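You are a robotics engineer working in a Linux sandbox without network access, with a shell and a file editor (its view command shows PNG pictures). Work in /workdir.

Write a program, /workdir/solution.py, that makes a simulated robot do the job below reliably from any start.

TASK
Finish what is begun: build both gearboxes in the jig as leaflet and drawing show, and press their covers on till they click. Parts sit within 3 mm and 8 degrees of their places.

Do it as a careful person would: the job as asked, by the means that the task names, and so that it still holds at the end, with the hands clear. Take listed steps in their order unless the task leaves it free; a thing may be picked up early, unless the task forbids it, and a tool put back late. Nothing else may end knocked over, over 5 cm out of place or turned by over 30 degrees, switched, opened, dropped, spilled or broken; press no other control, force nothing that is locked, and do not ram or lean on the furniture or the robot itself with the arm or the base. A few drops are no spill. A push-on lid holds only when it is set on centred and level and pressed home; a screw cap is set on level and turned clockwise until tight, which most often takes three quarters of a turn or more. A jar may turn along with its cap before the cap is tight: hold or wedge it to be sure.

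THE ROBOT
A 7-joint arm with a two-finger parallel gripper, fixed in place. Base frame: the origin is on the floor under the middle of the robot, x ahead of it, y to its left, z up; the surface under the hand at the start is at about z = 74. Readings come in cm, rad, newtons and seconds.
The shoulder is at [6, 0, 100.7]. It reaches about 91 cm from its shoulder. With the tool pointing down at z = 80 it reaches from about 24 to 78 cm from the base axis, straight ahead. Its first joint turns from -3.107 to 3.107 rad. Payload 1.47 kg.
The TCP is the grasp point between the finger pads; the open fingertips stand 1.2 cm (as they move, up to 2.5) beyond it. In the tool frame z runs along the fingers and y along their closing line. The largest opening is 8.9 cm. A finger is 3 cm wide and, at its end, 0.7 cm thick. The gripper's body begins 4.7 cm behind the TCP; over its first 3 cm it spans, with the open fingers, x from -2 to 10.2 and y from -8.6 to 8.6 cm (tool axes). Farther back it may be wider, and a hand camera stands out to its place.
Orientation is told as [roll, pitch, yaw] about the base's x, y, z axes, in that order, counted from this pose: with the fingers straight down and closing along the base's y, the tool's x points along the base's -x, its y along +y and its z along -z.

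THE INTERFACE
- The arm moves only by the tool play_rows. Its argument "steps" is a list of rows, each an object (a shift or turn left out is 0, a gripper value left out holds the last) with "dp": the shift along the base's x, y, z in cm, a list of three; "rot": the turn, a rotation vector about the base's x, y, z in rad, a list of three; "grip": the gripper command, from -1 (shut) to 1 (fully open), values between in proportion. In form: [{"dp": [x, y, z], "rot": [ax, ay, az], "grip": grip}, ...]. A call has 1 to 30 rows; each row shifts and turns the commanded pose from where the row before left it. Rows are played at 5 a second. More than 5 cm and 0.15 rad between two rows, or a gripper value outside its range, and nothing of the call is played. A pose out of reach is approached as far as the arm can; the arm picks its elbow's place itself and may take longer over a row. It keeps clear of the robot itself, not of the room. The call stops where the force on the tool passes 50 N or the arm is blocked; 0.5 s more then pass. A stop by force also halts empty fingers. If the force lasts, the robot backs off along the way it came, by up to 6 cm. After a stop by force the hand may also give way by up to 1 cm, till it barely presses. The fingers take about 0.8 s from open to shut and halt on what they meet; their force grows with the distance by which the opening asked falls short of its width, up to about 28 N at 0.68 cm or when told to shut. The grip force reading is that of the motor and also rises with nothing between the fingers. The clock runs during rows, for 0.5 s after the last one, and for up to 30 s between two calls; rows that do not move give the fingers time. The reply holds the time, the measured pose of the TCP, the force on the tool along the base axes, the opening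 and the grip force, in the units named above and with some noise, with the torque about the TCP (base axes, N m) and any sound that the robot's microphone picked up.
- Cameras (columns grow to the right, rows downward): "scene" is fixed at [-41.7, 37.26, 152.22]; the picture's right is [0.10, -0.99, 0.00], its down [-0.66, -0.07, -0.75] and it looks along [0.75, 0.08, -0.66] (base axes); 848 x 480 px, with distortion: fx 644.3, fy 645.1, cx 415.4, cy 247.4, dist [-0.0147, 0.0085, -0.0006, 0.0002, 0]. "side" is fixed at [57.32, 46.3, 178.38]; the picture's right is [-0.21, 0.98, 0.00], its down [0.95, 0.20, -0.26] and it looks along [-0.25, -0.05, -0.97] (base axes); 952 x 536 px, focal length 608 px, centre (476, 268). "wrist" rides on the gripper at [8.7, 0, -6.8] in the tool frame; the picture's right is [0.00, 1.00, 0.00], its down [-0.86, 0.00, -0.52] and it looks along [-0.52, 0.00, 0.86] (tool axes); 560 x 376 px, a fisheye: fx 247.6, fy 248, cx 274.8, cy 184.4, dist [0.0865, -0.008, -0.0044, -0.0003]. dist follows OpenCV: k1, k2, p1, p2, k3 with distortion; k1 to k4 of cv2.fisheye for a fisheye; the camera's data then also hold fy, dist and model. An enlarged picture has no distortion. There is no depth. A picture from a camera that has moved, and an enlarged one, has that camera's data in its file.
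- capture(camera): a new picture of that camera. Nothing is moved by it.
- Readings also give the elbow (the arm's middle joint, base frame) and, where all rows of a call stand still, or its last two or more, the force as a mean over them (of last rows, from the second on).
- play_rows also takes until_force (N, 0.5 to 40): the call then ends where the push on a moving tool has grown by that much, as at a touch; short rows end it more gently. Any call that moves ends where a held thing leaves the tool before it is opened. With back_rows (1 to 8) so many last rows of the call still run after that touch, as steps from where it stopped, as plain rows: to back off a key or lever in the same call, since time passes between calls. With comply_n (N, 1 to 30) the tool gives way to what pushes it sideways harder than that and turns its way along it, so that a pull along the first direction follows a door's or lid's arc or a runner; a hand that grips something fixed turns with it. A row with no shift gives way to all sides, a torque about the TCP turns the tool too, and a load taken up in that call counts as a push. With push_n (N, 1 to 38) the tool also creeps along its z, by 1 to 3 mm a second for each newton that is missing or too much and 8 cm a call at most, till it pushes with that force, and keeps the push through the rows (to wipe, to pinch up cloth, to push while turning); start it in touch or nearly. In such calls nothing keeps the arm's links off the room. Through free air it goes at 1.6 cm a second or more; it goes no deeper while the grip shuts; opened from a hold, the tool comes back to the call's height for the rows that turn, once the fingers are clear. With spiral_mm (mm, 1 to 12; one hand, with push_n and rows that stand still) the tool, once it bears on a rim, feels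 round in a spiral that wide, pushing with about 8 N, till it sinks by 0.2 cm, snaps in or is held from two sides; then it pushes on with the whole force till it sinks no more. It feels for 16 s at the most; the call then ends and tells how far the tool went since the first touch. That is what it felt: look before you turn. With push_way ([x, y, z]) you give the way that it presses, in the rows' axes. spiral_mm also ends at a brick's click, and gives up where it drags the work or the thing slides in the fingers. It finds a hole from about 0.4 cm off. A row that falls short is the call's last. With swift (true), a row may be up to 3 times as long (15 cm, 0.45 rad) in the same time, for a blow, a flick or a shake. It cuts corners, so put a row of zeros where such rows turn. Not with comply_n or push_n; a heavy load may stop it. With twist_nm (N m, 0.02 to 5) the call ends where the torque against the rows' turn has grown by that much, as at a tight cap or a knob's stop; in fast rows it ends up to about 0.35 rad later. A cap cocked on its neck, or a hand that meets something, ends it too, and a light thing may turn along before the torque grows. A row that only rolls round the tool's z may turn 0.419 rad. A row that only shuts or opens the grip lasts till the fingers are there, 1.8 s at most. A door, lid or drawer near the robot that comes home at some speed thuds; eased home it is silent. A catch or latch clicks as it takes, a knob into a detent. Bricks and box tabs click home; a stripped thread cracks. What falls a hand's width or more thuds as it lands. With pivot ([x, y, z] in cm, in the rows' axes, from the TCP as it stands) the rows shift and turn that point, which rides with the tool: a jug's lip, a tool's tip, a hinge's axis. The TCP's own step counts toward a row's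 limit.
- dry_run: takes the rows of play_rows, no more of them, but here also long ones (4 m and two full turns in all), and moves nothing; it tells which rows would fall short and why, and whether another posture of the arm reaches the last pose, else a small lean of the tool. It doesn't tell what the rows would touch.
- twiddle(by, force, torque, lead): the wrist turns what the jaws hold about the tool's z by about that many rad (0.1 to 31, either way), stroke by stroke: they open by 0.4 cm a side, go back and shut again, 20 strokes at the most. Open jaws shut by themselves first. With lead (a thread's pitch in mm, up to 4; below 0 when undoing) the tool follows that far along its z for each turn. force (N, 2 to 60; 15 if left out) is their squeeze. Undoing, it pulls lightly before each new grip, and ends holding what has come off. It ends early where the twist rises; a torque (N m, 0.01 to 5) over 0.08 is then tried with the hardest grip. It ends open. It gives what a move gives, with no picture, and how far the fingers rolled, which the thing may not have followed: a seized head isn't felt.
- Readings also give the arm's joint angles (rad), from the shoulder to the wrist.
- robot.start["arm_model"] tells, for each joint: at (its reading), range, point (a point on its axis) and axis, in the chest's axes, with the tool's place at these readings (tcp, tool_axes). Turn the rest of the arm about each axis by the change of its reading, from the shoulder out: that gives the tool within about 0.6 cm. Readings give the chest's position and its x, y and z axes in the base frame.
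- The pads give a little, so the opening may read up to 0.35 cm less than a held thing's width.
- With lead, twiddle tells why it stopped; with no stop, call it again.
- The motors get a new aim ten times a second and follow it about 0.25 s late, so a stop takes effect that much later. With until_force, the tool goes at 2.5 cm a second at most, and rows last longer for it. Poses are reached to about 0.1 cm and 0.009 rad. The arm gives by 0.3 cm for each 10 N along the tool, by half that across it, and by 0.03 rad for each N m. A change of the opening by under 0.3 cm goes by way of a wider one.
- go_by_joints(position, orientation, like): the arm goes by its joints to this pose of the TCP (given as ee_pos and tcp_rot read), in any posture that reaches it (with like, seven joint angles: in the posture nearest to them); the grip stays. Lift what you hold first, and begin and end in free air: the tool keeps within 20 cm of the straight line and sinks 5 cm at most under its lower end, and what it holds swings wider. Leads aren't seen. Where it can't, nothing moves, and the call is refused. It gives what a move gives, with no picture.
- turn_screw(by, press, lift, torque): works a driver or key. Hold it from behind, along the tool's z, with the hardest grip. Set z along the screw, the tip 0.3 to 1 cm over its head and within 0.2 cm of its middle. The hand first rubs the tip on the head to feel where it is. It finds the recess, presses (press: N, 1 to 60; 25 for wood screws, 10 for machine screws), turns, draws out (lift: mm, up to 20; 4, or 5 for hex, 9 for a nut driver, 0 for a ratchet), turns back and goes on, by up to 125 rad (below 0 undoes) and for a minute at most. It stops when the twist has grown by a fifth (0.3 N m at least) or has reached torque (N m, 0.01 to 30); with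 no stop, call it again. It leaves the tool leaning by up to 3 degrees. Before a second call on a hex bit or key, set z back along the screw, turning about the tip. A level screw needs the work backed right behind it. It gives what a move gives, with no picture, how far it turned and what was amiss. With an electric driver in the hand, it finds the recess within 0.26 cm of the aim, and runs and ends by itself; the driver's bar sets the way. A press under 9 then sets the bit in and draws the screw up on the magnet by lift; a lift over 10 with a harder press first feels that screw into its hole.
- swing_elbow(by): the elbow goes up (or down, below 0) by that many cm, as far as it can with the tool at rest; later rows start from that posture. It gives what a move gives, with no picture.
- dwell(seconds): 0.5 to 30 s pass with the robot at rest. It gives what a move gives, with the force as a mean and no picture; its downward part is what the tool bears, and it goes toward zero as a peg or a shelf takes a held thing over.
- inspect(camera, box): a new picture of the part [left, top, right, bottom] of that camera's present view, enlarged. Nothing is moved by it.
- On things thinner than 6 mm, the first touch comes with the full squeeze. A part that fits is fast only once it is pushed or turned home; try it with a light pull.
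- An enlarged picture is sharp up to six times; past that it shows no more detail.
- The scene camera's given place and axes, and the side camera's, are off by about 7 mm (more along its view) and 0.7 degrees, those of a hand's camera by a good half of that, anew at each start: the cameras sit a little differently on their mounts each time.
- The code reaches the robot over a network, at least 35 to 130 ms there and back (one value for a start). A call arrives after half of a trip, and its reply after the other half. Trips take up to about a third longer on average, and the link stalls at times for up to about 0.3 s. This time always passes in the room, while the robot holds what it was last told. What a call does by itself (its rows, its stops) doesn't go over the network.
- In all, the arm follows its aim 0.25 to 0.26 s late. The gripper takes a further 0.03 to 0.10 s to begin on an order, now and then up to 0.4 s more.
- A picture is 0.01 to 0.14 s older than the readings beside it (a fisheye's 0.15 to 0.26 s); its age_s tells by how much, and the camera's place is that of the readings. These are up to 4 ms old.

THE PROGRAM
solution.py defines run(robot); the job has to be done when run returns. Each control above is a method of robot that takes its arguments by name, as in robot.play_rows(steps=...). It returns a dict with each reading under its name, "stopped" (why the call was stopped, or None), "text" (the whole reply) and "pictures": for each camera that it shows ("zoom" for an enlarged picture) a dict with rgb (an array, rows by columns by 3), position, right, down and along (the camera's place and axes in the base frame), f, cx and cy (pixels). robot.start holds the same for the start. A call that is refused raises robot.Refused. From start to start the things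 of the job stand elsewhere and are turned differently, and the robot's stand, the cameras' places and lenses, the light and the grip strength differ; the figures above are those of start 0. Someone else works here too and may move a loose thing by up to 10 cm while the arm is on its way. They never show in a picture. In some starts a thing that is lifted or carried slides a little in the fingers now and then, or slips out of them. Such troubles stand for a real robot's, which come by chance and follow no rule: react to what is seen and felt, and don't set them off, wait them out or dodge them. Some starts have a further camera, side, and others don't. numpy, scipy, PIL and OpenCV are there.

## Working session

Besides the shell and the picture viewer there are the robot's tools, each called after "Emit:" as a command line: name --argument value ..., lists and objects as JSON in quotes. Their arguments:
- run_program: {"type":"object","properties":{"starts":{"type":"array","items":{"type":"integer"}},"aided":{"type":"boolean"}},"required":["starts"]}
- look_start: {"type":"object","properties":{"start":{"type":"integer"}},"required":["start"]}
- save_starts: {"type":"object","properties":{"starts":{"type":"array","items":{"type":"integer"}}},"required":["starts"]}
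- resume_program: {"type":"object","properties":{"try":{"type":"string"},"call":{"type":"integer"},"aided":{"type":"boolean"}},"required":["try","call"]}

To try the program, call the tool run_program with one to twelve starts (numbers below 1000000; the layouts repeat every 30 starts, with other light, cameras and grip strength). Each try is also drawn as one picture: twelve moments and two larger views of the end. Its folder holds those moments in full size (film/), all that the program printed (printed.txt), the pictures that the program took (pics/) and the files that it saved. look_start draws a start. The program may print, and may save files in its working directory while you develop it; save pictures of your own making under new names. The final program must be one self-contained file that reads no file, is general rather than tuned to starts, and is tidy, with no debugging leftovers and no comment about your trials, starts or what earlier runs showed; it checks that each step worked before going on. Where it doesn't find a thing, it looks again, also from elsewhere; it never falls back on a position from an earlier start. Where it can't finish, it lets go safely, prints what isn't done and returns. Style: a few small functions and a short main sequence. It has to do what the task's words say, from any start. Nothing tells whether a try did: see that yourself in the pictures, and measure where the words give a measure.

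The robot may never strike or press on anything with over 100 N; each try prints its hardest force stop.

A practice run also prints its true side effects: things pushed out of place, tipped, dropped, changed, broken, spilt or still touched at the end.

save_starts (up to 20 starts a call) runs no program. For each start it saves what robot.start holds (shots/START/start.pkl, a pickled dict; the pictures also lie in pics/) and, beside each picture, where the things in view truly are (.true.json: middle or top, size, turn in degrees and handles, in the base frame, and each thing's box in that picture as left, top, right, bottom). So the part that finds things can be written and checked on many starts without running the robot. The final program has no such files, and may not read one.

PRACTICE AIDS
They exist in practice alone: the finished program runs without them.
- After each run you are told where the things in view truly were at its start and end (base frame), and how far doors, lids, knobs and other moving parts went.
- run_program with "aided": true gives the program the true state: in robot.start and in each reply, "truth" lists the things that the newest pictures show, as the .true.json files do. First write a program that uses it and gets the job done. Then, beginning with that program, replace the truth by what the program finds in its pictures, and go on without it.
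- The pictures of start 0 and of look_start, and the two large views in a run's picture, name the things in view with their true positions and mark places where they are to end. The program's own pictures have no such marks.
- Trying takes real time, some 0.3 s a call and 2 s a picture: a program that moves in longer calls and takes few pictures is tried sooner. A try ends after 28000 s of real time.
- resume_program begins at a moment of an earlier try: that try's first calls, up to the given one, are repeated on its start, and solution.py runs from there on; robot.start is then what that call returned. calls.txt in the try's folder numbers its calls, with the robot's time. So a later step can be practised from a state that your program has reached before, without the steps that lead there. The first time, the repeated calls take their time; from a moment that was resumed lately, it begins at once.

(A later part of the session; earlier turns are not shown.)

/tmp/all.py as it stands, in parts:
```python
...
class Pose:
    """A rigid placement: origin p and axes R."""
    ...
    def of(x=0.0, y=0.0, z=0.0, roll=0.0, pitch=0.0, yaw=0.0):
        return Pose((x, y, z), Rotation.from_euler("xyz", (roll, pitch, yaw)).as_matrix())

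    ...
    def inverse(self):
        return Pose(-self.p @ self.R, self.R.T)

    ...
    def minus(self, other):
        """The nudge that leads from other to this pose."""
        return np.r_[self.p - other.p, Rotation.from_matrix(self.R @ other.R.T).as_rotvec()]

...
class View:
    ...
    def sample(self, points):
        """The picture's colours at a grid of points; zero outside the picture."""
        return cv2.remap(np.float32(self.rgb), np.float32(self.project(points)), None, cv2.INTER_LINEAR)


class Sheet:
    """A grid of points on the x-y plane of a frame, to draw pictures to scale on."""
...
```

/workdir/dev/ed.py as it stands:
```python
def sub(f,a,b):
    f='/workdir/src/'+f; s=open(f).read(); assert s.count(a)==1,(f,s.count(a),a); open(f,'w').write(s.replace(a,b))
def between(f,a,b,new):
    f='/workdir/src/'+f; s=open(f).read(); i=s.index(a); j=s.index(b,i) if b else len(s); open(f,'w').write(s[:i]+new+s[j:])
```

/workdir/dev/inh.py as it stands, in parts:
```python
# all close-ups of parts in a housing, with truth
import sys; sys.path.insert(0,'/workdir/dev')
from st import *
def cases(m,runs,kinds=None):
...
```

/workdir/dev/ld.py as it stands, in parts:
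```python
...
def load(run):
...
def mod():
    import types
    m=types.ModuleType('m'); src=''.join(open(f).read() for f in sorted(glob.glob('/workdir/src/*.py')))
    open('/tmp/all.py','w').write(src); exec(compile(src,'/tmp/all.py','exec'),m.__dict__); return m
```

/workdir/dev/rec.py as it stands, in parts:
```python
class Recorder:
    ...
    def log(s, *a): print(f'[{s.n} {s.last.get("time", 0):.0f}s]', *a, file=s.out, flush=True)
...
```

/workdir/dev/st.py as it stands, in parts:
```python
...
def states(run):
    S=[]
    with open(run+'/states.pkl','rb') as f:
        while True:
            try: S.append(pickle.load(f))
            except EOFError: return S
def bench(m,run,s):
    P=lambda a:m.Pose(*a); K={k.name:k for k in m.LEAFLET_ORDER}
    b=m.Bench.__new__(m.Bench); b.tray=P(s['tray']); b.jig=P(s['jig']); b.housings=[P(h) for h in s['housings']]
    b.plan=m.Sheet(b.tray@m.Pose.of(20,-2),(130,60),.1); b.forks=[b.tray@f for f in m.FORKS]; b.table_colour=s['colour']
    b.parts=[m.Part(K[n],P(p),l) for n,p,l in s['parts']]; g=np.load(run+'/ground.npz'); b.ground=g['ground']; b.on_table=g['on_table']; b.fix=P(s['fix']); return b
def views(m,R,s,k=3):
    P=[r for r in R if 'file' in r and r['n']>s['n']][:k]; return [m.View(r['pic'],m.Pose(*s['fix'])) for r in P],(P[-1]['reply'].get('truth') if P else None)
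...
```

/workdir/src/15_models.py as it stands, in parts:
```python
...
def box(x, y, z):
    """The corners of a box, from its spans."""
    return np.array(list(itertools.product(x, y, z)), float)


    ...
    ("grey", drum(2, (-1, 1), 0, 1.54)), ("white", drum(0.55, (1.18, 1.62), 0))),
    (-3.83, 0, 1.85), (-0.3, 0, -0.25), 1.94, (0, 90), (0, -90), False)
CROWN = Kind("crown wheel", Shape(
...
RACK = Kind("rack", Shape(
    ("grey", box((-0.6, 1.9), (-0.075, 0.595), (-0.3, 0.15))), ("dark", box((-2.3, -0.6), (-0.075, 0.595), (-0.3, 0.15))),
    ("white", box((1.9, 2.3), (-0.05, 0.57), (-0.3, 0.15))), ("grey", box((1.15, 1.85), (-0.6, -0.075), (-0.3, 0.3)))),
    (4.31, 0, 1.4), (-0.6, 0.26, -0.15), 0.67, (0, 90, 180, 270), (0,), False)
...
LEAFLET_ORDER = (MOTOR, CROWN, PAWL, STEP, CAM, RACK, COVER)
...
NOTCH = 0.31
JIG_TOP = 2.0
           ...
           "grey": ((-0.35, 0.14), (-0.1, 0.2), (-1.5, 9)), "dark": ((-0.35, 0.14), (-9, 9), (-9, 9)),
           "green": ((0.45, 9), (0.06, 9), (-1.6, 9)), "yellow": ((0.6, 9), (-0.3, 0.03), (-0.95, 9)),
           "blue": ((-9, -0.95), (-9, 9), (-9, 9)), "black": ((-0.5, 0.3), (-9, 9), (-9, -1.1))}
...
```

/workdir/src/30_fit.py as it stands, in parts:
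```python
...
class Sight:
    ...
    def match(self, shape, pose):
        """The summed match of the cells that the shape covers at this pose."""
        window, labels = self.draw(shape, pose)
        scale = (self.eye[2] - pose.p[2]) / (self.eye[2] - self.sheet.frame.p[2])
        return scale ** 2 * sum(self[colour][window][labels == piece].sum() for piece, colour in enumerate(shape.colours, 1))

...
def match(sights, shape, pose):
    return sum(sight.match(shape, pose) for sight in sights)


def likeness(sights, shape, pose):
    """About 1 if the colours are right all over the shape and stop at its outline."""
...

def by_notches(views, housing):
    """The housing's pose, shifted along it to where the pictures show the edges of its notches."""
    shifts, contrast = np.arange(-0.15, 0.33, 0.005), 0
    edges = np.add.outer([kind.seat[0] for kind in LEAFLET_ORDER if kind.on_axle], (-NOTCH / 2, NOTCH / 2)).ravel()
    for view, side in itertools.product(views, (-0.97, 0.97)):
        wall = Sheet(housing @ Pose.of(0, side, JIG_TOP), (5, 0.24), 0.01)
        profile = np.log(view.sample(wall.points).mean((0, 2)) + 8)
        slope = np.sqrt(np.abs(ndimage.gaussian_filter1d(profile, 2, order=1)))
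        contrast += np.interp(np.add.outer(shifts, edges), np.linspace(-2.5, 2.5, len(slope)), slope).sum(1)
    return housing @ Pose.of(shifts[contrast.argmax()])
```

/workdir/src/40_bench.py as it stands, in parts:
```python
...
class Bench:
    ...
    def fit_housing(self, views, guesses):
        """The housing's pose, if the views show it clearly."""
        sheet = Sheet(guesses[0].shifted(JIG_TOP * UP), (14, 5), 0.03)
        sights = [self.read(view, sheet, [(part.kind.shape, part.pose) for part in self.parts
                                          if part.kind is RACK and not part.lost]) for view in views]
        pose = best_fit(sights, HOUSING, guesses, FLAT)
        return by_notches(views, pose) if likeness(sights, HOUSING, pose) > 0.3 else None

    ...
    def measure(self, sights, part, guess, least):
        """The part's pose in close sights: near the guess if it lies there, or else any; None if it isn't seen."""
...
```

```bash
cd /workdir && python - <<'E'
import sys; sys.path.insert(0,'dev')
from ed import *
between('30_fit.py','def by_notches',None,'''def shift_to_edges(views, strips, edges, shifts):
    """Of the shifts along the strips, the one that lays these edges on the sharpest steps in the pictures."""
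    contrast = 0
    for view, strip in itertools.product(views, strips):
        shade = np.log(view.sample(strip.points).mean(2) + 8)
        slope = np.sqrt(np.abs(ndimage.gaussian_filter(shade, (6, 2), order=(0, 1)))).mean(0)
        places = strip.corner[0] + strip.step * np.arange(len(slope))
        contrast += np.interp(np.add.outer(shifts, np.ravel(edges)), places, slope).sum(1)
    return shifts[contrast.argmax()]


def by_edges(views, housing):
    """The housing's pose, shifted to where the pictures show the edges of its walls and notches."""
    across = Sheet(housing @ Pose.of(-0.3, 0, JIG_TOP, yaw=np.pi / 2), (3.2, 4.4), 0.01)
    y = shift_to_edges(views, [across], np.outer((1, -1), (0.8, 1.15, 1.3)), np.arange(-0.12, 0.12, 0.005))
    walls = [Sheet(housing @ Pose.of(0, y + side, JIG_TOP), (5, 0.24), 0.01) for side in (-0.97, 0.97)]
    notches = np.add.outer([kind.seat[0] for kind in LEAFLET_ORDER if kind.on_axle], (-NOTCH / 2, NOTCH / 2))
    return housing @ Pose.of(shift_to_edges(views, walls, notches, np.arange(-0.15, 0.33, 0.005)), y)
''')
sub('40_bench.py','by_notches(views, pose)','by_edges(views, pose)')
sub('15_models.py','(-3.83, 0, 1.85)','(-3.88, 0, 1.85)')
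sub('15_models.py','''("grey", box((-0.6, 1.9), (-0.075, 0.595), (-0.3, 0.15))), ("dark", box((-2.3, -0.6), (-0.075, 0.595), (-0.3, 0.15))),
    ("white", box((1.9, 2.3), (-0.05, 0.57), (-0.3, 0.15))), ("grey", box((1.15, 1.85), (-0.6, -0.075), (-0.3, 0.3)))),''',
'''("slate", box((-2.3, 1.9), (-0.075, 0.595), (-0.3, 0.15))), ("white", box((1.9, 2.3), (-0.05, 0.57), (-0.3, 0.15))),
    ("slate", box((1.15, 1.85), (-0.6, -0.075), (-0.3, 0.3)))),''')
sub('15_models.py','''           "green":''','''           "slate": ((-0.35, 0.12), (0.01, 0.22), (-1.6, 9)),
           "green":''')
E
cat > dev/t_edge.py <<'E'
import sys; sys.path.insert(0,'/workdir/dev')
from st import *
m=mod()
for run in sys.argv[1:]:
    R=load(run); S=states(run); o=[]
    for i,s in enumerate(S[:-1]):
        if s['kind']!='examine': continue
        b=bench(m,run,s); n=[n for n,h in enumerate(b.housings) if (np.abs(h.inverse()(s['guess'][0])[:2])<(7,1.5)).all()]
        if not n: continue
        V,T=views(m,R,s); h=m.Pose(*S[i+1]['housings'][n[0]]); o.append(h.inverse()(m.by_edges(V,h).p)[:2])
    print(run); print(np.array(o).T)
E
python dev/t_edge.py runs/020_start{3,15,16}
cat > dev/t_rack.py <<'E'
import sys; sys.path.insert(0,'/workdir/dev')
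from inh import *
m=mod(); last=None
for c in cases(m,sys.argv[2:],sys.argv[1].split(',')):
    k=c['part'].kind; S=c['sights']; seat=c['seat']; b=c['b']
    if (c['run'],k,c['t']['centre'])==last: continue
    last=(c['run'],k,c['t']['centre']); out=[]
    for lost in (False,True):
        c['part'].lost=lost; p=b.measure(S,c['part'],c['guess'],.15)
        out.append('None' if p is None else f"{(seat.inverse()@p).minus(m.Pose())*[1,1,1,57,57,57]} m{m.match(S,k.shape,p):.0f} l{m.likeness(S,k.shape,p):.2f}".replace('  ',' '))
    print(k.name[:4],'ok ' if c['ok'] else 'BAD',c['run'][14:],c['n'],' | '.join(out),flush=True)
E
python dev/t_rack.py rack runs/020_start{0,10,15,16}
```

```text
runs/020_start3
[[ 0.01  0.   -0.02  0.01  0.    0.    0.    0.    0.01  0.   -0.   -0.01  0.01 -0.   -0.    0.03  0.01  0.  ]
 [ 0.01  0.02  0.01  0.05  0.03  0.01  0.04  0.03  0.    0.05  0.01  0.04  0.02  0.02  0.    0.01  0.02  0.02]]
runs/020_start15
[[ 0.    0.    0.01  0.    0.    0.   -0.    0.01  0.   -0.   -0.   -0.    0.    0.01 -0.   -0.01 -0.    0.04 -0.01 -0.   -0.01]
 [ 0.03  0.02  0.03  0.05  0.02  0.05 -0.    0.04  0.05  0.05  0.03  0.03  0.03  0.05  0.03  0.03  0.04  0.05  0.03  0.06  0.04]]
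runs/020_start16
[[ 0.   -0.01 -0.01  0.01  0.   -0.01  0.01  0.    0.    0.   -0.   -0.   -0.   -0.01 -0.   -0.01 -0.01]
 [ 0.    0.02 -0.    0.03  0.01  0.03  0.04  0.04  0.04  0.02  0.05  0.04  0.04  0.05  0.03  0.05  0.04]]
rack ok  0 754 [-0.09 -0.1  0.13 2.88 0.27 1.86] m6797 l0.45 | [-0.12 -0.01 -0.05 71.98 2.22 0.74] m6942 l0.56
rack BAD 10 620 [ 0.09 0.15 0.25 -0.43 1.28 0.71] m5341 l0.36 | [ 0.06  0.45  0.38 -83.5  1.19  0.91] m7194 l0.61
rack ok  15 795 [0.02 0.06 0.12 1.91 2.08 0.65] m7949 l0.53 | [0.02 0.07 0.12 0.63 1.86 0.49] m7969 l0.54
rack ok  15 830 [ 0.13 0.05 0.1  1.97 -0.17 0.1 ] m7770 l0.52 | [ 0.14 0.05 0.08 2.29 -0.39 0.13] m7774 l0.52
rack ok  16 594 [0.  0.07 0.11 4.4 1.15 0.34] m7951 l0.54 | [-0.  0.07 0.11 3.83 1.21 0.37] m7930 l0.54
rack ok  16 624 [-0.03 0.04 0.09 3.68 0.1  0.51] m7519 l0.51 | [-0.03 0.05 0.09 4.68 -0.44 0.32] m7510 l0.50
```

```bash
cd /workdir; wc -l src/*.py dev/*.py; cat src/10_base.py
```

```text
   277 src/10_base.py
   116 src/15_models.py
    84 src/20_calibrate.py
   148 src/30_fit.py
   241 src/40_bench.py
   109 src/50_plan.py
   156 src/60_job.py
    78 dev/aided1.py
    29 dev/brief.py
     8 dev/calls.py
     4 dev/ed.py
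    15 dev/exp_cal.py
    39 dev/exp_drop.py
    18 dev/exp_geo.py
    36 dev/exp_settle.py
    22 dev/far.py
    10 dev/firsts.py
    48 dev/geo.py
    75 dev/hooks.py
    29 dev/inh.py
    11 dev/lay.py
    21 dev/ld.py
    30 dev/lib0.py
    33 dev/lib1.py
    12 dev/mont.py
    14 dev/ov.py
    20 dev/rec.py
    18 dev/rel.py
    22 dev/res_snip.py
    30 dev/resume.py
    19 dev/st.py
    17 dev/t_bias.py
    19 dev/t_cal.py
    20 dev/t_cal2.py
     7 dev/t_cal3.py
    30 dev/t_col.py
    20 dev/t_col2.py
    11 dev/t_edge.py
    15 dev/t_far.py
    22 dev/t_fit1.py
    10 dev/t_fork.py
    15 dev/t_house.py
    15 dev/t_house2.py
    14 dev/t_in.py
    20 dev/t_lean.py
     8 dev/t_list.py
    14 dev/t_map.py
    10 dev/t_maps.py
    18 dev/t_maps2.py
    26 dev/t_over.py
    14 dev/t_pawl.py
    11 dev/t_rack.py
    13 dev/t_seat.py
    22 dev/t_soft.py
    12 dev/t_tone.py
    13 dev/t_v.py
    23 dev/t_v2.py
  2191 total
"""Builds both slide gearboxes in the jig, in the leaflet's order, and presses their covers on.

Lengths are in cm, angles in rad. A fixture's frame has x along the gearbox (from the motor to the
rack), y away from the robot and z up. The hand's frame is the base frame while the tool points
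down unturned: the camera is on its -x side and the fingers close along its y.
"""
import contextlib
import itertools
from dataclasses import dataclass

import cv2
import numpy as np
from scipy import ndimage
from scipy.optimize import least_squares, linear_sum_assignment, minimize
from scipy.spatial import ConvexHull
from scipy.spatial.transform import Rotation

UP = np.array([0.0, 0.0, 1.0])
SHOULDER = np.array([6.0, 0.0, 100.7])
TABLE_Z = 74.0
FULL_OPENING = 8.9

CRUISE_Z = 80.5
ATTEMPTS = 12


class Trouble(Exception):
    """A step can't be finished."""


# ---------------------------------------------------------------- poses and pictures

class Pose:
    """A rigid placement: origin p and axes R."""

    def __init__(self, p=(0, 0, 0), R=np.eye(3)):
        self.p, self.R = np.array(p, float), R

    @staticmethod
    def of(x=0.0, y=0.0, z=0.0, roll=0.0, pitch=0.0, yaw=0.0):
        return Pose((x, y, z), Rotation.from_euler("xyz", (roll, pitch, yaw)).as_matrix())

    def __call__(self, points):
        return np.asarray(points, float) @ self.R.T + self.p

    def __matmul__(self, other):
        return Pose(self(other.p), self.R @ other.R)

    def inverse(self):
        return Pose(-self.p @ self.R, self.R.T)

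    def shifted(self, by):
        return Pose(self.p + by, self.R)

    def at_height(self, z):
        return Pose((*self.p[:2], z), self.R)

    def nudged(self, by):
        """Shifted by by[:3] and turned about its origin by by[3:], both in base axes."""
        return Pose(self.p + by[:3], Rotation.from_rotvec(by[3:]).as_matrix() @ self.R)

    def minus(self, other):
        """The nudge that leads from other to this pose."""
        return np.r_[self.p - other.p, Rotation.from_matrix(self.R @ other.R.T).as_rotvec()]

    def backed(self, by):
        """Shifted along its own z."""
        return self.shifted(by * self.R[:, 2])

    @property
    def yaw(self):
        return np.arctan2(self.R[1, 0] - self.R[0, 1], self.R[0, 0] + self.R[1, 1])


class View:
    """A picture with its camera; fix corrects the camera's given place on its mount."""

    def __init__(self, picture, fix=Pose()):
        self.picture, self.rgb = picture, picture["rgb"]
        axes = np.array([picture[k] for k in ("right", "down", "along")]).T
        self.camera = Pose(picture["position"], Rotation.from_matrix(axes).as_matrix()) @ fix
        self.focal = np.array([picture["f"], picture.get("fy", picture["f"])])
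        self.centre = np.array([picture["cx"], picture["cy"]])

    def project(self, points):
        q = (points - self.camera.p) @ self.camera.R
        if self.picture.get("model") != "fisheye":
            return self.centre + self.focal * q[..., :2] / np.maximum(q[..., 2:], 1e-3)
        radius = np.hypot(q[..., :1], q[..., 1:2]) + 1e-9
        angle = np.arctan2(radius, q[..., 2:])
        angle = angle * np.polyval([*self.picture["dist"][::-1], 1], np.minimum(angle, 1.4) ** 2)
        return self.centre + self.focal * q[..., :2] * angle / radius

    def middle(self, z):
        """The point at this height that an enlarged picture shows in its middle."""
        ray = self.camera.R @ np.r_[(np.divide(self.rgb.shape[1::-1], 2) - self.centre) / self.focal, 1]
        return self.camera.p + ray * (z - self.camera.p[2]) / ray[2]

    def sample(self, points):
        """The picture's colours at a grid of points; zero outside the picture."""
        return cv2.remap(np.float32(self.rgb), np.float32(self.project(points)), None, cv2.INTER_LINEAR)


class Sheet:
    """A grid of points on the x-y plane of a frame, to draw pictures to scale on."""

    def __init__(self, frame, size, step):
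        self.frame, self.step = frame, step
        x, y = (np.arange(-round(s / 2 / step), round(s / 2 / step) + 1) * step for s in size)
        self.corner = np.array([x[0], y[0]])
        self.points = frame(np.dstack([*np.meshgrid(x, y), np.zeros((len(y), len(x)))]))

    def pose(self, cell, turn=0.0):
        return self.frame @ Pose.of(*(self.corner + np.array(cell) * self.step), yaw=turn)

    def cells(self, points):
        return ((points - self.frame.p) @ self.frame.R[:, :2] - self.corner) / self.step

    def read(self, values, points):
        """Of the values that the cells hold, those under the points."""
        cells = np.clip(self.cells(points).round().astype(int), 0, np.subtract(values.shape[::-1], 1))
        return values[cells[..., 1], cells[..., 0]]


def blueness(rgb):
    return np.log((rgb[..., 2] + 4) / (rgb[..., 0] + 4))


def outlines(mask):
    return cv2.findContours(mask.astype(np.uint8), cv2.RETR_EXTERNAL, cv2.CHAIN_APPROX_NONE)[0]


def long_box(outline):
    """Middle, length, width and direction of the smallest rectangle round an outline."""
    middle, (length, width), turn = cv2.minAreaRect(outline)
    if length < width:
        length, width, turn = width, length, turn + 90
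    return middle, length, width, np.radians(turn)


# ---------------------------------------------------------------- the hand

def tip_depth(opening):
    """How far the fingertips stand below the TCP at this opening."""
    return 5.5 * np.sqrt(1 - (opening / 11 - 0.148) ** 2) - 3.0


def wrapped(angle):
    return (angle + np.pi) % (2 * np.pi) - np.pi


def bearing(pose):
    return np.arctan2(pose.p[1], pose.p[0] - SHOULDER[0])


def wrist_yaw(pose):
    """The pose's yaw, counted within the one full turn that the last joint has there."""
    return bearing(pose) - (bearing(pose) - pose.yaw) % (2 * np.pi)


def in_reach(pose):
    """Whether the arm is long enough for the pose, and the last joint is well off its ends."""
    wrist = pose.backed(24.7).p - SHOULDER
    return (np.linalg.norm(wrist) < 71 and np.hypot(*wrist[:2]) > 22
            and abs(bearing(pose) - wrist_yaw(pose) - np.pi) < 2.6)


def leaning(point, angle):
    """A frame at the point whose z leans toward the robot, so that a hand in it reaches farther."""
    way = np.cross(point - SHOULDER, UP)
    return Pose(point).nudged(np.r_[0, 0, 0, angle * way / np.linalg.norm(way)])


class Hand:
    """Moves the hand and takes its pictures."""

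    def __init__(self, robot):
        self.robot, self.reading = robot, robot.start
        self.opening, self.sounds = FULL_OPENING, []
        self.lens, self.fix = robot.start["pictures"]["wrist"], Pose()
        self.mount = self.pose.inverse() @ View(self.lens).camera
        self.take_stock()

    @property
    def pose(self):
        return Pose.of(*self.reading["ee_pos"], *self.reading["tcp_rot"])

    @property
    def width(self):
        return self.reading["grip_width"]

    def take_stock(self):
        """Takes the present pose as the one that the next row starts from."""
        joints, self.aim = self.reading["joint angles"], self.pose
        rough = bearing(self.aim) - np.pi - joints[6]
        self.yaw = rough + wrapped(self.aim.yaw - rough)

    def row(self, nudge=np.zeros(6)):
        grip = float(np.clip(2 * self.opening / FULL_OPENING - 1, -1, 1))
        return {"dp": nudge[:3].tolist(), "rot": nudge[3:].tolist(), "grip": grip}

    def play(self, rows, **options):
        """Plays rows; tells whether all of them ran."""
        for first in range(0, len(rows), 30):
            self.reading = self.robot.play_rows(steps=rows[first:first + 30], **options)
            self.sounds += [line for line in self.reading["text"].splitlines() if line.startswith("heard")]
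            if self.reading["stopped"] or "out of reach" in self.reading["text"]:
                self.take_stock()
                return False
        return True

    def rows_to(self, goal, step):
        """Rows along the straight line to goal, turning the way that the last joint allows."""
        start, first_yaw, last_yaw = self.aim, self.yaw, wrist_yaw(goal)
        leans = [Rotation.from_matrix(p.R @ Pose.of(yaw=-p.yaw).R).as_rotvec() for p in (start, goal)]
        turn = abs(last_yaw - first_yaw) + np.linalg.norm(leans[1] - leans[0])
        count = int(max(np.linalg.norm(goal.p - start.p) / step, turn / 0.14) - 1e-3) + 1
        rows = []
        for t in np.arange(1, count + 1) / count:
            self.yaw = first_yaw + t * (last_yaw - first_yaw)
            upright = Pose.of(*(start.p + t * (goal.p - start.p)), yaw=self.yaw)
            pose = upright.nudged(np.r_[0, 0, 0, leans[0] + t * (leans[1] - leans[0])])
            rows.append(self.row(pose.minus(self.aim)))
            self.aim = pose
        return rows

    def go(self, *poses, step=4.5, **options):
        """Goes through the poses with a short rest at each; tells whether nothing stopped it."""
        rows = []
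        for pose in poses:
            rows += self.rows_to(pose, step) + [self.row()]
        return self.play(rows, **options)

    def settle(self, goal, tolerance):
        """Comes down on goal again and again, till it is met within the tolerance (hand axes)."""
        for count in range(30):
            miss = self.pose.minus(goal)
            if (np.abs(miss[:3] @ goal.R) < np.multiply(tolerance, 1 + count / 20)).all():
                return True
            self.aim = self.aim.nudged(miss / (count + 2))
            if not self.play(self.rows_to(goal.backed(0.2), 1) + self.rows_to(goal, 1) + [self.row()] * 2):
                break
        return False

    def feel_to(self, goal, force, step=0.4):
        """Goes slowly to goal, stopping at a touch; tells whether it got there."""
        return self.go(goal, step=step, until_force=force) or np.linalg.norm(self.pose.p - goal.p) < 0.12

    def open_to(self, opening, rows=3):
        self.opening = opening
        self.play([self.row()] * rows)

    def unwind(self):
        """Brings the elbow back over the line from shoulder to hand."""
        pose = self.aim
        joints = [bearing(pose), 0, 0, 2, 0, 1, bearing(pose) - wrist_yaw(pose) - np.pi]
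        with contextlib.suppress(self.robot.Refused):
            self.reading = self.robot.go_by_joints(
                position=pose.p.tolist(), orientation=Rotation.from_matrix(pose.R).as_euler("xyz").tolist(), like=joints)
        self.take_stock()

    def look(self):
        self.reading = self.robot.dwell(seconds=1)
        return View(self.robot.capture(camera="wrist")["pictures"]["wrist"], self.fix)

    def zoom(self, points, rest=True):
        """An enlarged picture of the part of the hand camera's view that holds these points."""
        if rest:
            self.reading = self.robot.dwell(seconds=1)
        lens = View(self.lens)
        lens.camera = self.pose @ self.mount @ self.fix
        pixels = np.clip(lens.project(points), 0, lens.rgb.shape[1::-1])
        low, high = pixels.min(0), pixels.max(0)
        half = max(45, (high - low).max() / 2 + 4)
        box = np.r_[(low + high) / 2 - half, (low + high) / 2 + half]
        box = np.clip(box, 0, lens.rgb.shape[1::-1] * 2).astype(int).tolist()
        return View(self.robot.inspect(camera="wrist", box=box)["pictures"]["zoom"], self.fix)
```

```bash
cd /workdir; cat src/15_models.py src/20_calibrate.py
```

```text
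# ---------------------------------------------------------------- the things

def box(x, y, z):
    """The corners of a box, from its spans."""
    return np.array(list(itertools.product(x, y, z)), float)


def drum(diameter, span, axis=1, flats=9.0):
    """The corners of a cylinder round the x or y axis, perhaps cut flat above and below."""
    angles = np.linspace(0, 2 * np.pi, 16, endpoint=False)
    ring = diameter / 2 * np.c_[np.cos(angles), np.sin(angles)]
    ring[:, 1] = np.clip(ring[:, 1], -flats / 2, flats / 2)
    return np.vstack([np.insert(ring, axis, end, axis=1) for end in span])


def axle(*hub):
    return [("steel", drum(0.18, (-1.1, hub[0]))), ("steel", drum(0.18, (hub[1], 1.1)))]


def filled(corners, step):
    """Points all through a convex piece."""
    spans = [np.linspace(low, high, int((high - low) / step) + 2) for low, high in zip(corners.min(0), corners.max(0))]
    grid, faces = box(*spans), ConvexHull(corners).equations
    return np.vstack([corners, grid[(grid @ faces[:, :3].T + faces[:, 3]).max(1) < 1e-6]])


class Shape:
    """Convex pieces, each given by its colour and corners; the first is the most telling."""

    def __init__(self, *pieces):
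        self.colours, self.pieces = zip(*pieces)
        self.corners = np.vstack(self.pieces)
        self.splits = np.cumsum([len(piece) for piece in self.pieces])[:-1]
        self.middles = np.array([piece.mean(0) for piece in self.pieces])
        self.radius = np.linalg.norm(self.corners, axis=1).max()


@dataclass(eq=False)
class Kind:
    """A sort of part. Its frame is that of its seat, which is given in the housing's frame."""
    name: str
    shape: Shape
    seat: tuple
    tips: tuple = (0, 0, -0.55)    # where the fingertips hold it on the way to its seat
    width: float = 2.2             # how wide it is there
    rolls: tuple = range(-60, 61, 20)    # how it may come to lie, in degrees about its x
    pitches: tuple = (0,)                # and about its y
    on_axle: bool = True

    @property
    def round(self):
        return self.on_axle and len(self.pitches) == 1


@dataclass(eq=False)
class Part:
    """A part that is lost may lie anyhow; its pose is then where it was last known to be."""
    kind: Kind
    pose: Pose
    lost: bool = False


MOTOR = Kind("motor", Shape(
    ("blue", drum(2, (-1.5, -1), 0, 1.54)), ("blue", drum(0.9, (-1.68, -1.5), 0)),
    ("grey", drum(2, (-1, 1), 0, 1.54)), ("white", drum(0.55, (1.18, 1.62), 0))),
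    (-3.88, 0, 1.85), (-0.3, 0, -0.25), 1.94, (0, 90), (0, -90), False)
CROWN = Kind("crown wheel", Shape(
    ("green", drum(1.4, (0.34, 0.6))), ("green", drum(0.5, (-0.6, 0.34))), *axle(-0.6, 0.6)), (-1.73, 0, 1.8))
PAWL = Kind("stop pawl", Shape(
    ("white", box((-1.25, 1.15), (-0.5, -0.22), (-0.55, -0.25))), ("white", drum(0.52, (-0.5, 0.15))),
    ("white", drum(0.4, (0.15, 0.58))), *axle(-0.5, 0.58)), (0.23, 0, 1.8),
    rolls=range(-50, 51, 25), pitches=(0, 30, 90, 155, 180, 205, 270, 330))
STEP = Kind("step wheel", Shape(
    ("white", drum(1.3, (-0.1, 0.12))), ("white", drum(0.52, (0.12, 0.52))), *axle(-0.1, 0.52)), (-0.76, 0, 1.8))
CAM = Kind("cam wheel", Shape(
    ("yellow", drum(1.42, (0.2, 0.48))), ("yellow", drum(0.5, (-0.08, 0.2))), *axle(-0.08, 0.48)), (1.25, 0, 1.8))
RACK = Kind("rack", Shape(
    ("slate", box((-2.3, 1.9), (-0.075, 0.595), (-0.3, 0.15))), ("white", box((1.9, 2.3), (-0.05, 0.57), (-0.3, 0.15))),
    ("slate", box((1.15, 1.85), (-0.6, -0.075), (-0.3, 0.3)))),
    (4.31, 0, 1.4), (-0.6, 0.26, -0.15), 0.67, (0, 90, 180, 270), (0,), False)
COVER = Kind("cover", Shape(
    ("dark", box((-5.7, 2.08), (-1.3, 1.3), (-0.5, 0.5))), ("dark", box((2.08, 5.7), (-1, 1), (-0.5, 0.5)))),
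    (0, 0, 2.5), (-0.5, 0, -0.15), 2.6, (0, 90), (0,), False)
LEAFLET_ORDER = (MOTOR, CROWN, PAWL, STEP, CAM, RACK, COVER)

HOUSING = Shape(*[("housing", box(*spans)) for spans in (
    ((-5.58, 2.08), (-1.3, 1.3), (1.97, 2)), ((2.08, 5.7), (-1, 1), (1.07, 1.1)),
    ((-5.7, -5.58), (-1.3, -1.05), (1.97, 2)), ((-5.7, -5.58), (1.05, 1.3), (1.97, 2)),
    ((2.08, 5.7), (0.78, 1), (1.1, 2)), ((2.08, 4.6), (-1, -0.78), (1.1, 2)))])
NOTCH = 0.31
JIG_TOP = 2.0
POCKETS = (Pose.of(0, 2.2), Pose.of(0, -2.2))
JIG = Shape(*[("black", box((-5.8, 5.8), y, (1.9, JIG_TOP))) for y in ((0.85, 3.55), (-3.55, -0.85))],
            *[("table", box((-5.8, 5.8), y, (1.9, JIG_TOP))) for y in ((3.55, 4.3), (-0.85, 0.85), (-4.3, -3.55))],
            *[("table", box(x, (-4.3, 4.3), (1.9, JIG_TOP))) for x in ((5.8, 6.5), (-6.5, -5.8))],
            *[("dark", box(x, (-1.15, 1.15), (0, 0.3))) for x in ((6.5, 8.7), (-8.7, -6.5))])

TRAY_SIZE = (18.8, 11.0)
TRAY_TOP = 0.6
TRAY_SCREWS = box((-8.8, 8.8), (-4.9, 4.9), (0.7,))
FORKS = [Pose(spot) for spot in box((-6.6, -2.2, 2.2, 6.6), (-2.4, 2.6), (1.6,))]
TRAY = Shape(("blue", box((-9.4, 9.4), (-5.5, 5.5), (0, TRAY_TOP))),
             *[("blue", fork(box((-0.38, 0.38), y, (-1, 0.25)))) for fork in FORKS for y in ((0.72, 0.9), (-0.9, -0.72))])

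# Ranges of yellowness, greenness and brightness (logarithms, with the table's colour as the gauge).
COLOURS = {"table": ((0.13, 0.5), (-0.16, 0.04), (-2.0, 0.9)), "housing": ((-9, 0.22), (-9, 9), (-9, 9)),
           "white": ((-0.3, 0.13), (-0.1, 0.12), (-0.7, 9)), "steel": ((-0.35, 0.15), (-0.1, 0.15), (-1.1, 9)),
           "grey": ((-0.35, 0.14), (-0.1, 0.2), (-1.5, 9)), "dark": ((-0.35, 0.14), (-9, 9), (-9, 9)),
           "slate": ((-0.35, 0.12), (0.01, 0.22), (-1.6, 9)),
           "green": ((0.45, 9), (0.06, 9), (-1.6, 9)), "yellow": ((0.6, 9), (-0.3, 0.03), (-0.95, 9)),
           "blue": ((-9, -0.95), (-9, 9), (-9, 9)), "black": ((-0.5, 0.3), (-9, 9), (-9, -1.1))}
COLOUR_BLUR = np.array([0.05, 0.04, 0.25], np.float32)
TABLE_TINT = np.array([1.1, 1.03, 0.92], np.float32)
TONE_AXES = np.array([[0.5, -1, 1 / 3], [1, 1, 1 / 3], [-1.5, 0, 1 / 3]], np.float32)


# ---------------------------------------------------------------- the tray, and the camera's place on the hand

def spot_tray(view):
    """The misfit and rough frame of the blue patch that is most like the tray."""
    sheet = Sheet(Pose((40, 10, TABLE_Z + TRAY_TOP)), (110, 170), 0.3)
    blue = ndimage.binary_closing(blueness(view.sample(sheet.points)) > 0.38)
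    best = (np.inf, None)
    for outline in outlines(blue):
        middle, length, width, turn = long_box(outline)
        misfit = np.abs(np.array([length, width]) * sheet.step / TRAY_SIZE - 1).sum()
        misfit += 1 - cv2.contourArea(outline) / max(length * width, 1)
        if misfit < best[0]:
            frame = sheet.pose(middle, turn).at_height(TABLE_Z)
            faces_robot = frame.R[:, 1] @ (frame.p - SHOULDER) < 0
            best = (misfit, frame @ Pose.of(yaw=np.pi * faces_robot))
    return best


def screw_pixels(view, tray, slack):
    """Pairs of a screw's place on the tray and its pixel, for the screws that show clearly."""
    sheet = Sheet(tray.shifted(TRAY_SCREWS[0, 2] * UP), np.add(TRAY_SIZE, 5), 0.025)
    blue = cv2.GaussianBlur(blueness(view.sample(sheet.points)), None, 1)
    labels, _ = ndimage.label(blue < np.median(blue[blue > 0.38]) - 0.25)
    pairs = []
    for label, area in enumerate(np.bincount(labels.ravel()) * sheet.step ** 2):
        if 0.2 < area < 0.55:
            middle, axes, _ = cv2.fitEllipse(cv2.convexHull(outlines(labels == label)[0]))
            spot = sheet.pose(middle).p
            gaps = np.linalg.norm(tray(TRAY_SCREWS) - spot, axis=1)
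            if gaps.min() < slack and max(axes) < 1.35 * min(axes):
                pairs.append((TRAY_SCREWS[gaps.argmin()], view.project(spot)))
    return pairs


def solve_mount(pictures, rough):
    """The hand camera's true place on its mount and the tray's frame, from pictures of its screws."""
    def unpack(x):
        return Pose().nudged(x[:6]), rough @ Pose.of(x[6], x[7], yaw=x[8])

    def misses(x):
        fix, tray = unpack(x)
        return np.concatenate([x[:3], 60 * x[3:6], *(View(picture, fix).project(tray(screw)) - pixel
                                                     for picture, screw, pixel in sightings)])

    best = np.zeros(9)
    for slack in (2.6, 0.7):
        fix, tray = unpack(best)
        sightings = [(picture, *pair) for picture in pictures for pair in screw_pixels(View(picture, fix), tray, slack)]
        best = least_squares(misses, best, loss="soft_l1").x
    from_both_sides = len(sightings) > 1.3 * len(pictures)
    return unpack(best) if from_both_sides and np.median(np.abs(misses(best))) < 1.5 else None


def find_tray(hand):
    """The tray's rough frame: from the pictures of the start, or else from looks round the table."""
    views = [View(picture) for picture in hand.robot.start["pictures"].values()]
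    for angle in np.radians((45, 0, 75, -35)):
        misfit, tray = min(map(spot_tray, views), key=lambda pair: pair[0])
        if misfit < 1.2:
            hand.go(Pose(tray((0, -5, 0))).at_height(hand.aim.p[2]), tray @ Pose.of(0, -2, 18))
            misfit, tray = spot_tray(hand.look())
            if misfit < 0.4:
                return tray
        hand.go(hand.aim.at_height(105), Pose.of(*SHOULDER[:2], yaw=angle) @ Pose.of(38, 0, 105, yaw=-np.pi / 2))
        views = [hand.look(), View(hand.robot.capture(camera="scene")["pictures"]["scene"])]
    raise Trouble("the tray of wheels wasn't found")


def calibrate(hand):
    """Looks at the tray's screws from both sides, corrects the hand camera, and gives the tray's frame."""
    tray, pictures = find_tray(hand), []
    for rise in (0, 2, 4):
        for yaw, way in ((np.pi, -1), (0, 1)):
            hand.go(Pose(tray((8, -8, 14)), hand.aim.R), tray @ Pose.of(8, -8, 14, yaw=yaw))
            for x, (ahead, height) in itertools.product((-8.8 * way, 8.8 * way), ((0, 11), (6, 7))):
                hand.go(tray @ Pose.of(x + way * ahead, -1, height + rise, yaw=yaw))
                pictures.append(hand.zoom(tray(box((x - 0.8, x + 0.8), (-6.6, 6.6), (TRAY_TOP,)))).picture)
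        solution = solve_mount(pictures, tray)
        if solution:
            hand.fix, tray = solution
            return tray
    raise Trouble("the tray's screws weren't seen well enough to set the hand camera by")
```

```bash
cd /workdir; cat src/30_fit.py
```

```text
# ---------------------------------------------------------------- matching shapes to pictures

FLAT, FREE = [0, 1, 5], [0, 1, 2, 3, 4, 5]
FLIP = Pose.of(yaw=np.pi)


class Sight:
    """A view drawn on a sheet, read as how well each cell matches a colour: -1 to 1, or 0 if it can't tell."""

    def __init__(self, view, sheet, table_colour):
        self.eye, self.sheet, self.maps = view.camera.p, sheet, {}
        rgb = view.sample(sheet.points)
        self.tones = np.log(rgb / table_colour * TABLE_TINT + 0.03) @ TONE_AXES
        rays = (sheet.points - self.eye) @ view.camera.R
        above_fingers = rays[..., 1] < 0.07 * rays[..., 2]
        self.seen = above_fingers & ndimage.binary_erosion(rgb.any(2))
        self.free = self.seen.copy()

    def __getitem__(self, colour):
        if colour not in self.maps:
            low, high = np.array(COLOURS[colour], np.float32).T
            margin = (np.minimum(self.tones - low, high - self.tones) / COLOUR_BLUR).min(2)
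            self.maps[colour] = np.clip(margin, -np.float32(self.seen), np.float32(self.free))
        return self.maps[colour]

    def draw(self, shape, pose, border=0):
        """A window on the sheet and, in it, the number (from 1) of the piece that each cell shows."""
        rays = pose(shape.corners) - self.eye
        cells = self.sheet.cells(self.eye + rays * (self.sheet.frame.p[2] - self.eye[2]) / rays[:, 2:])
        size = np.array(self.seen.shape[::-1])
        low = np.clip(cells.min(0) - border, 0, size - 1).astype(int)
        high = np.clip(cells.max(0) + border + 2, low + 1, size).astype(int)
        labels = np.zeros((high - low)[::-1], np.uint8)
        pieces = np.split(((cells - low) * 16).astype(np.int32), shape.splits)
        for piece in np.argsort(-np.linalg.norm(pose(shape.middles) - self.eye, axis=1)):
            cv2.fillConvexPoly(labels, cv2.convexHull(pieces[piece]), int(piece) + 1, cv2.LINE_8, 4)
        return np.s_[low[1]:high[1], low[0]:high[0]], labels

    def account_for(self, shape, pose):
        """Keeps the cells that show this thing from speaking for another."""
        window, labels = self.draw(shape, pose, 4)
        for piece, colour in enumerate(shape.colours, 1):
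            shown = ndimage.binary_dilation(labels == piece, iterations=3) & (self[colour][window] > -0.9)
            self.free[window][shown] = False
        self.maps = {}

    def match(self, shape, pose):
        """The summed match of the cells that the shape covers at this pose."""
        window, labels = self.draw(shape, pose)
        scale = (self.eye[2] - pose.p[2]) / (self.eye[2] - self.sheet.frame.p[2])
        return scale ** 2 * sum(self[colour][window][labels == piece].sum() for piece, colour in enumerate(shape.colours, 1))

    def scan(self, shape, turn, alone=0):
        """The best match of the shape with this turn anywhere on the sheet, and its pose there.

        If the shape is to lie alone, all that is round it and isn't known counts against it.
        """
        pose = self.sheet.frame @ turn
        (rows, columns), labels = self.draw(shape, pose, 8)
        colours = np.array(["", *shape.colours])[labels]
        layers = [(self[colour], colours == colour) for colour in set(shape.colours)]
        layers += [(np.minimum(self["table"], 0) * self.free, rim_of(labels))] * alone
        answer = sum(cv2.filter2D(values, -1, np.float32(mask), borderType=cv2.BORDER_CONSTANT) for values, mask in layers)
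        _, best, _, cell = cv2.minMaxLoc(answer)
        middle = [(span.start + span.stop) // 2 for span in (columns, rows)]
        return best, pose.shifted(self.sheet.pose(cell).p - self.sheet.pose(middle).p)


def rim_of(labels):
    return ndimage.binary_dilation(labels, iterations=7) & ~ndimage.binary_dilation(labels, iterations=3)


def match(sights, shape, pose):
    return sum(sight.match(shape, pose) for sight in sights)


def likeness(sights, shape, pose):
    """About 1 if the colours are right all over the shape and stop at its outline."""
    sums = np.zeros(4)
    for sight in sights:
        window, labels = sight.draw(shape, pose, 8)
        rim = rim_of(labels)
        sums += (sight.match(shape, pose), sight.seen[window][labels > 0].sum(),
                 sight[shape.colours[0]][window][rim].sum(), sight.seen[window][rim].sum())
    return min(sums[0] / (sums[1] + 100), 0.3 - sums[2] / (sums[3] + 100))


def fit(sights, shape, pose, freedoms, reach, trials):
    """The match and the pose nearby at which the shape matches the sights best."""
    scale = np.eye(6)[freedoms] * np.r_[1, 1, 1, [1 / shape.radius] * 3]

    def misfit(x):
        trial = pose.nudged(x @ scale)
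        return -match(sights, shape, trial) if -0.5 < trial.p[2] - TABLE_Z < 4.5 else 1e9

    simplex = np.vstack([np.zeros(len(scale)), reach * np.eye(len(scale))])
    result = minimize(misfit, simplex[0], method="Nelder-Mead",
                      options=dict(initial_simplex=simplex, maxfev=trials, xatol=0.004, fatol=np.inf))
    return -result.fun, pose.nudged(result.x @ scale)


def best_fit(sights, shape, guesses, freedoms):
    """Fits ever fewer of the guesses ever more finely."""
    fits = [(match(sights, shape, pose), pose) for pose in guesses]
    for keep, reach, trials in ((len(freedoms) ** 2, 0.3, 15), (3, -0.2, 30), (1, 0.1, 40), (1, -0.05, 40)):
        fits = sorted(fits, key=lambda pair: -pair[0])[:keep]
        fits = [fit(sights, shape, pose, freedoms, reach, trials * len(freedoms)) for _, pose in fits]
    return fits[0][1]


def turns(rolls=(0,), pitches=(0,), step=20):
    """All the ways to lie with these rolls and pitches (in degrees)."""
    return [Pose.of(roll=roll, yaw=yaw) @ Pose.of(pitch=pitch)
            for roll, pitch, yaw in np.radians(box(rolls, pitches, range(0, 360, step)))]


def spot(sights, shape, ways, height):
    """Where, in views from afar, the shape most likely is; None if nothing is like it."""
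    best, pose = max((sight.scan(shape, way.shifted((height - sight.sheet.frame.p[2]) * UP), alone=1)
                      for sight in sights for way in ways), key=lambda pair: pair[0])
    return best_fit(sights, shape, [pose, pose @ FLIP], FLAT) if best > 10 else None


def account_for(sights, shape, pose):
    for sight in sights:
        sight.account_for(shape, pose)


def shift_to_edges(views, strips, edges, shifts):
    """Of the shifts along the strips, the one that lays these edges on the sharpest steps in the pictures."""
    contrast = 0
    for view, strip in itertools.product(views, strips):
        shade = np.log(view.sample(strip.points).mean(2) + 8)
        slope = np.sqrt(np.abs(ndimage.gaussian_filter(shade, (6, 2), order=(0, 1)))).mean(0)
        places = strip.corner[0] + strip.step * np.arange(len(slope))
        contrast += np.interp(np.add.outer(shifts, np.ravel(edges)), places, slope).sum(1)
    return shifts[contrast.argmax()]


def by_edges(views, housing):
    """The housing's pose, shifted to where the pictures show the edges of its walls and notches."""
    across = Sheet(housing @ Pose.of(-0.3, 0, JIG_TOP, yaw=np.pi / 2), (3.2, 4.4), 0.01)
    y = shift_to_edges(views, [across], np.outer((1, -1), (0.8, 1.15, 1.3)), np.arange(-0.12, 0.12, 0.005))
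    walls = [Sheet(housing @ Pose.of(0, y + side, JIG_TOP), (5, 0.24), 0.01) for side in (-0.97, 0.97)]
    notches = np.add.outer([kind.seat[0] for kind in LEAFLET_ORDER if kind.on_axle], (-NOTCH / 2, NOTCH / 2))
    return housing @ Pose.of(shift_to_edges(views, walls, notches, np.arange(-0.15, 0.33, 0.005)), y)
```

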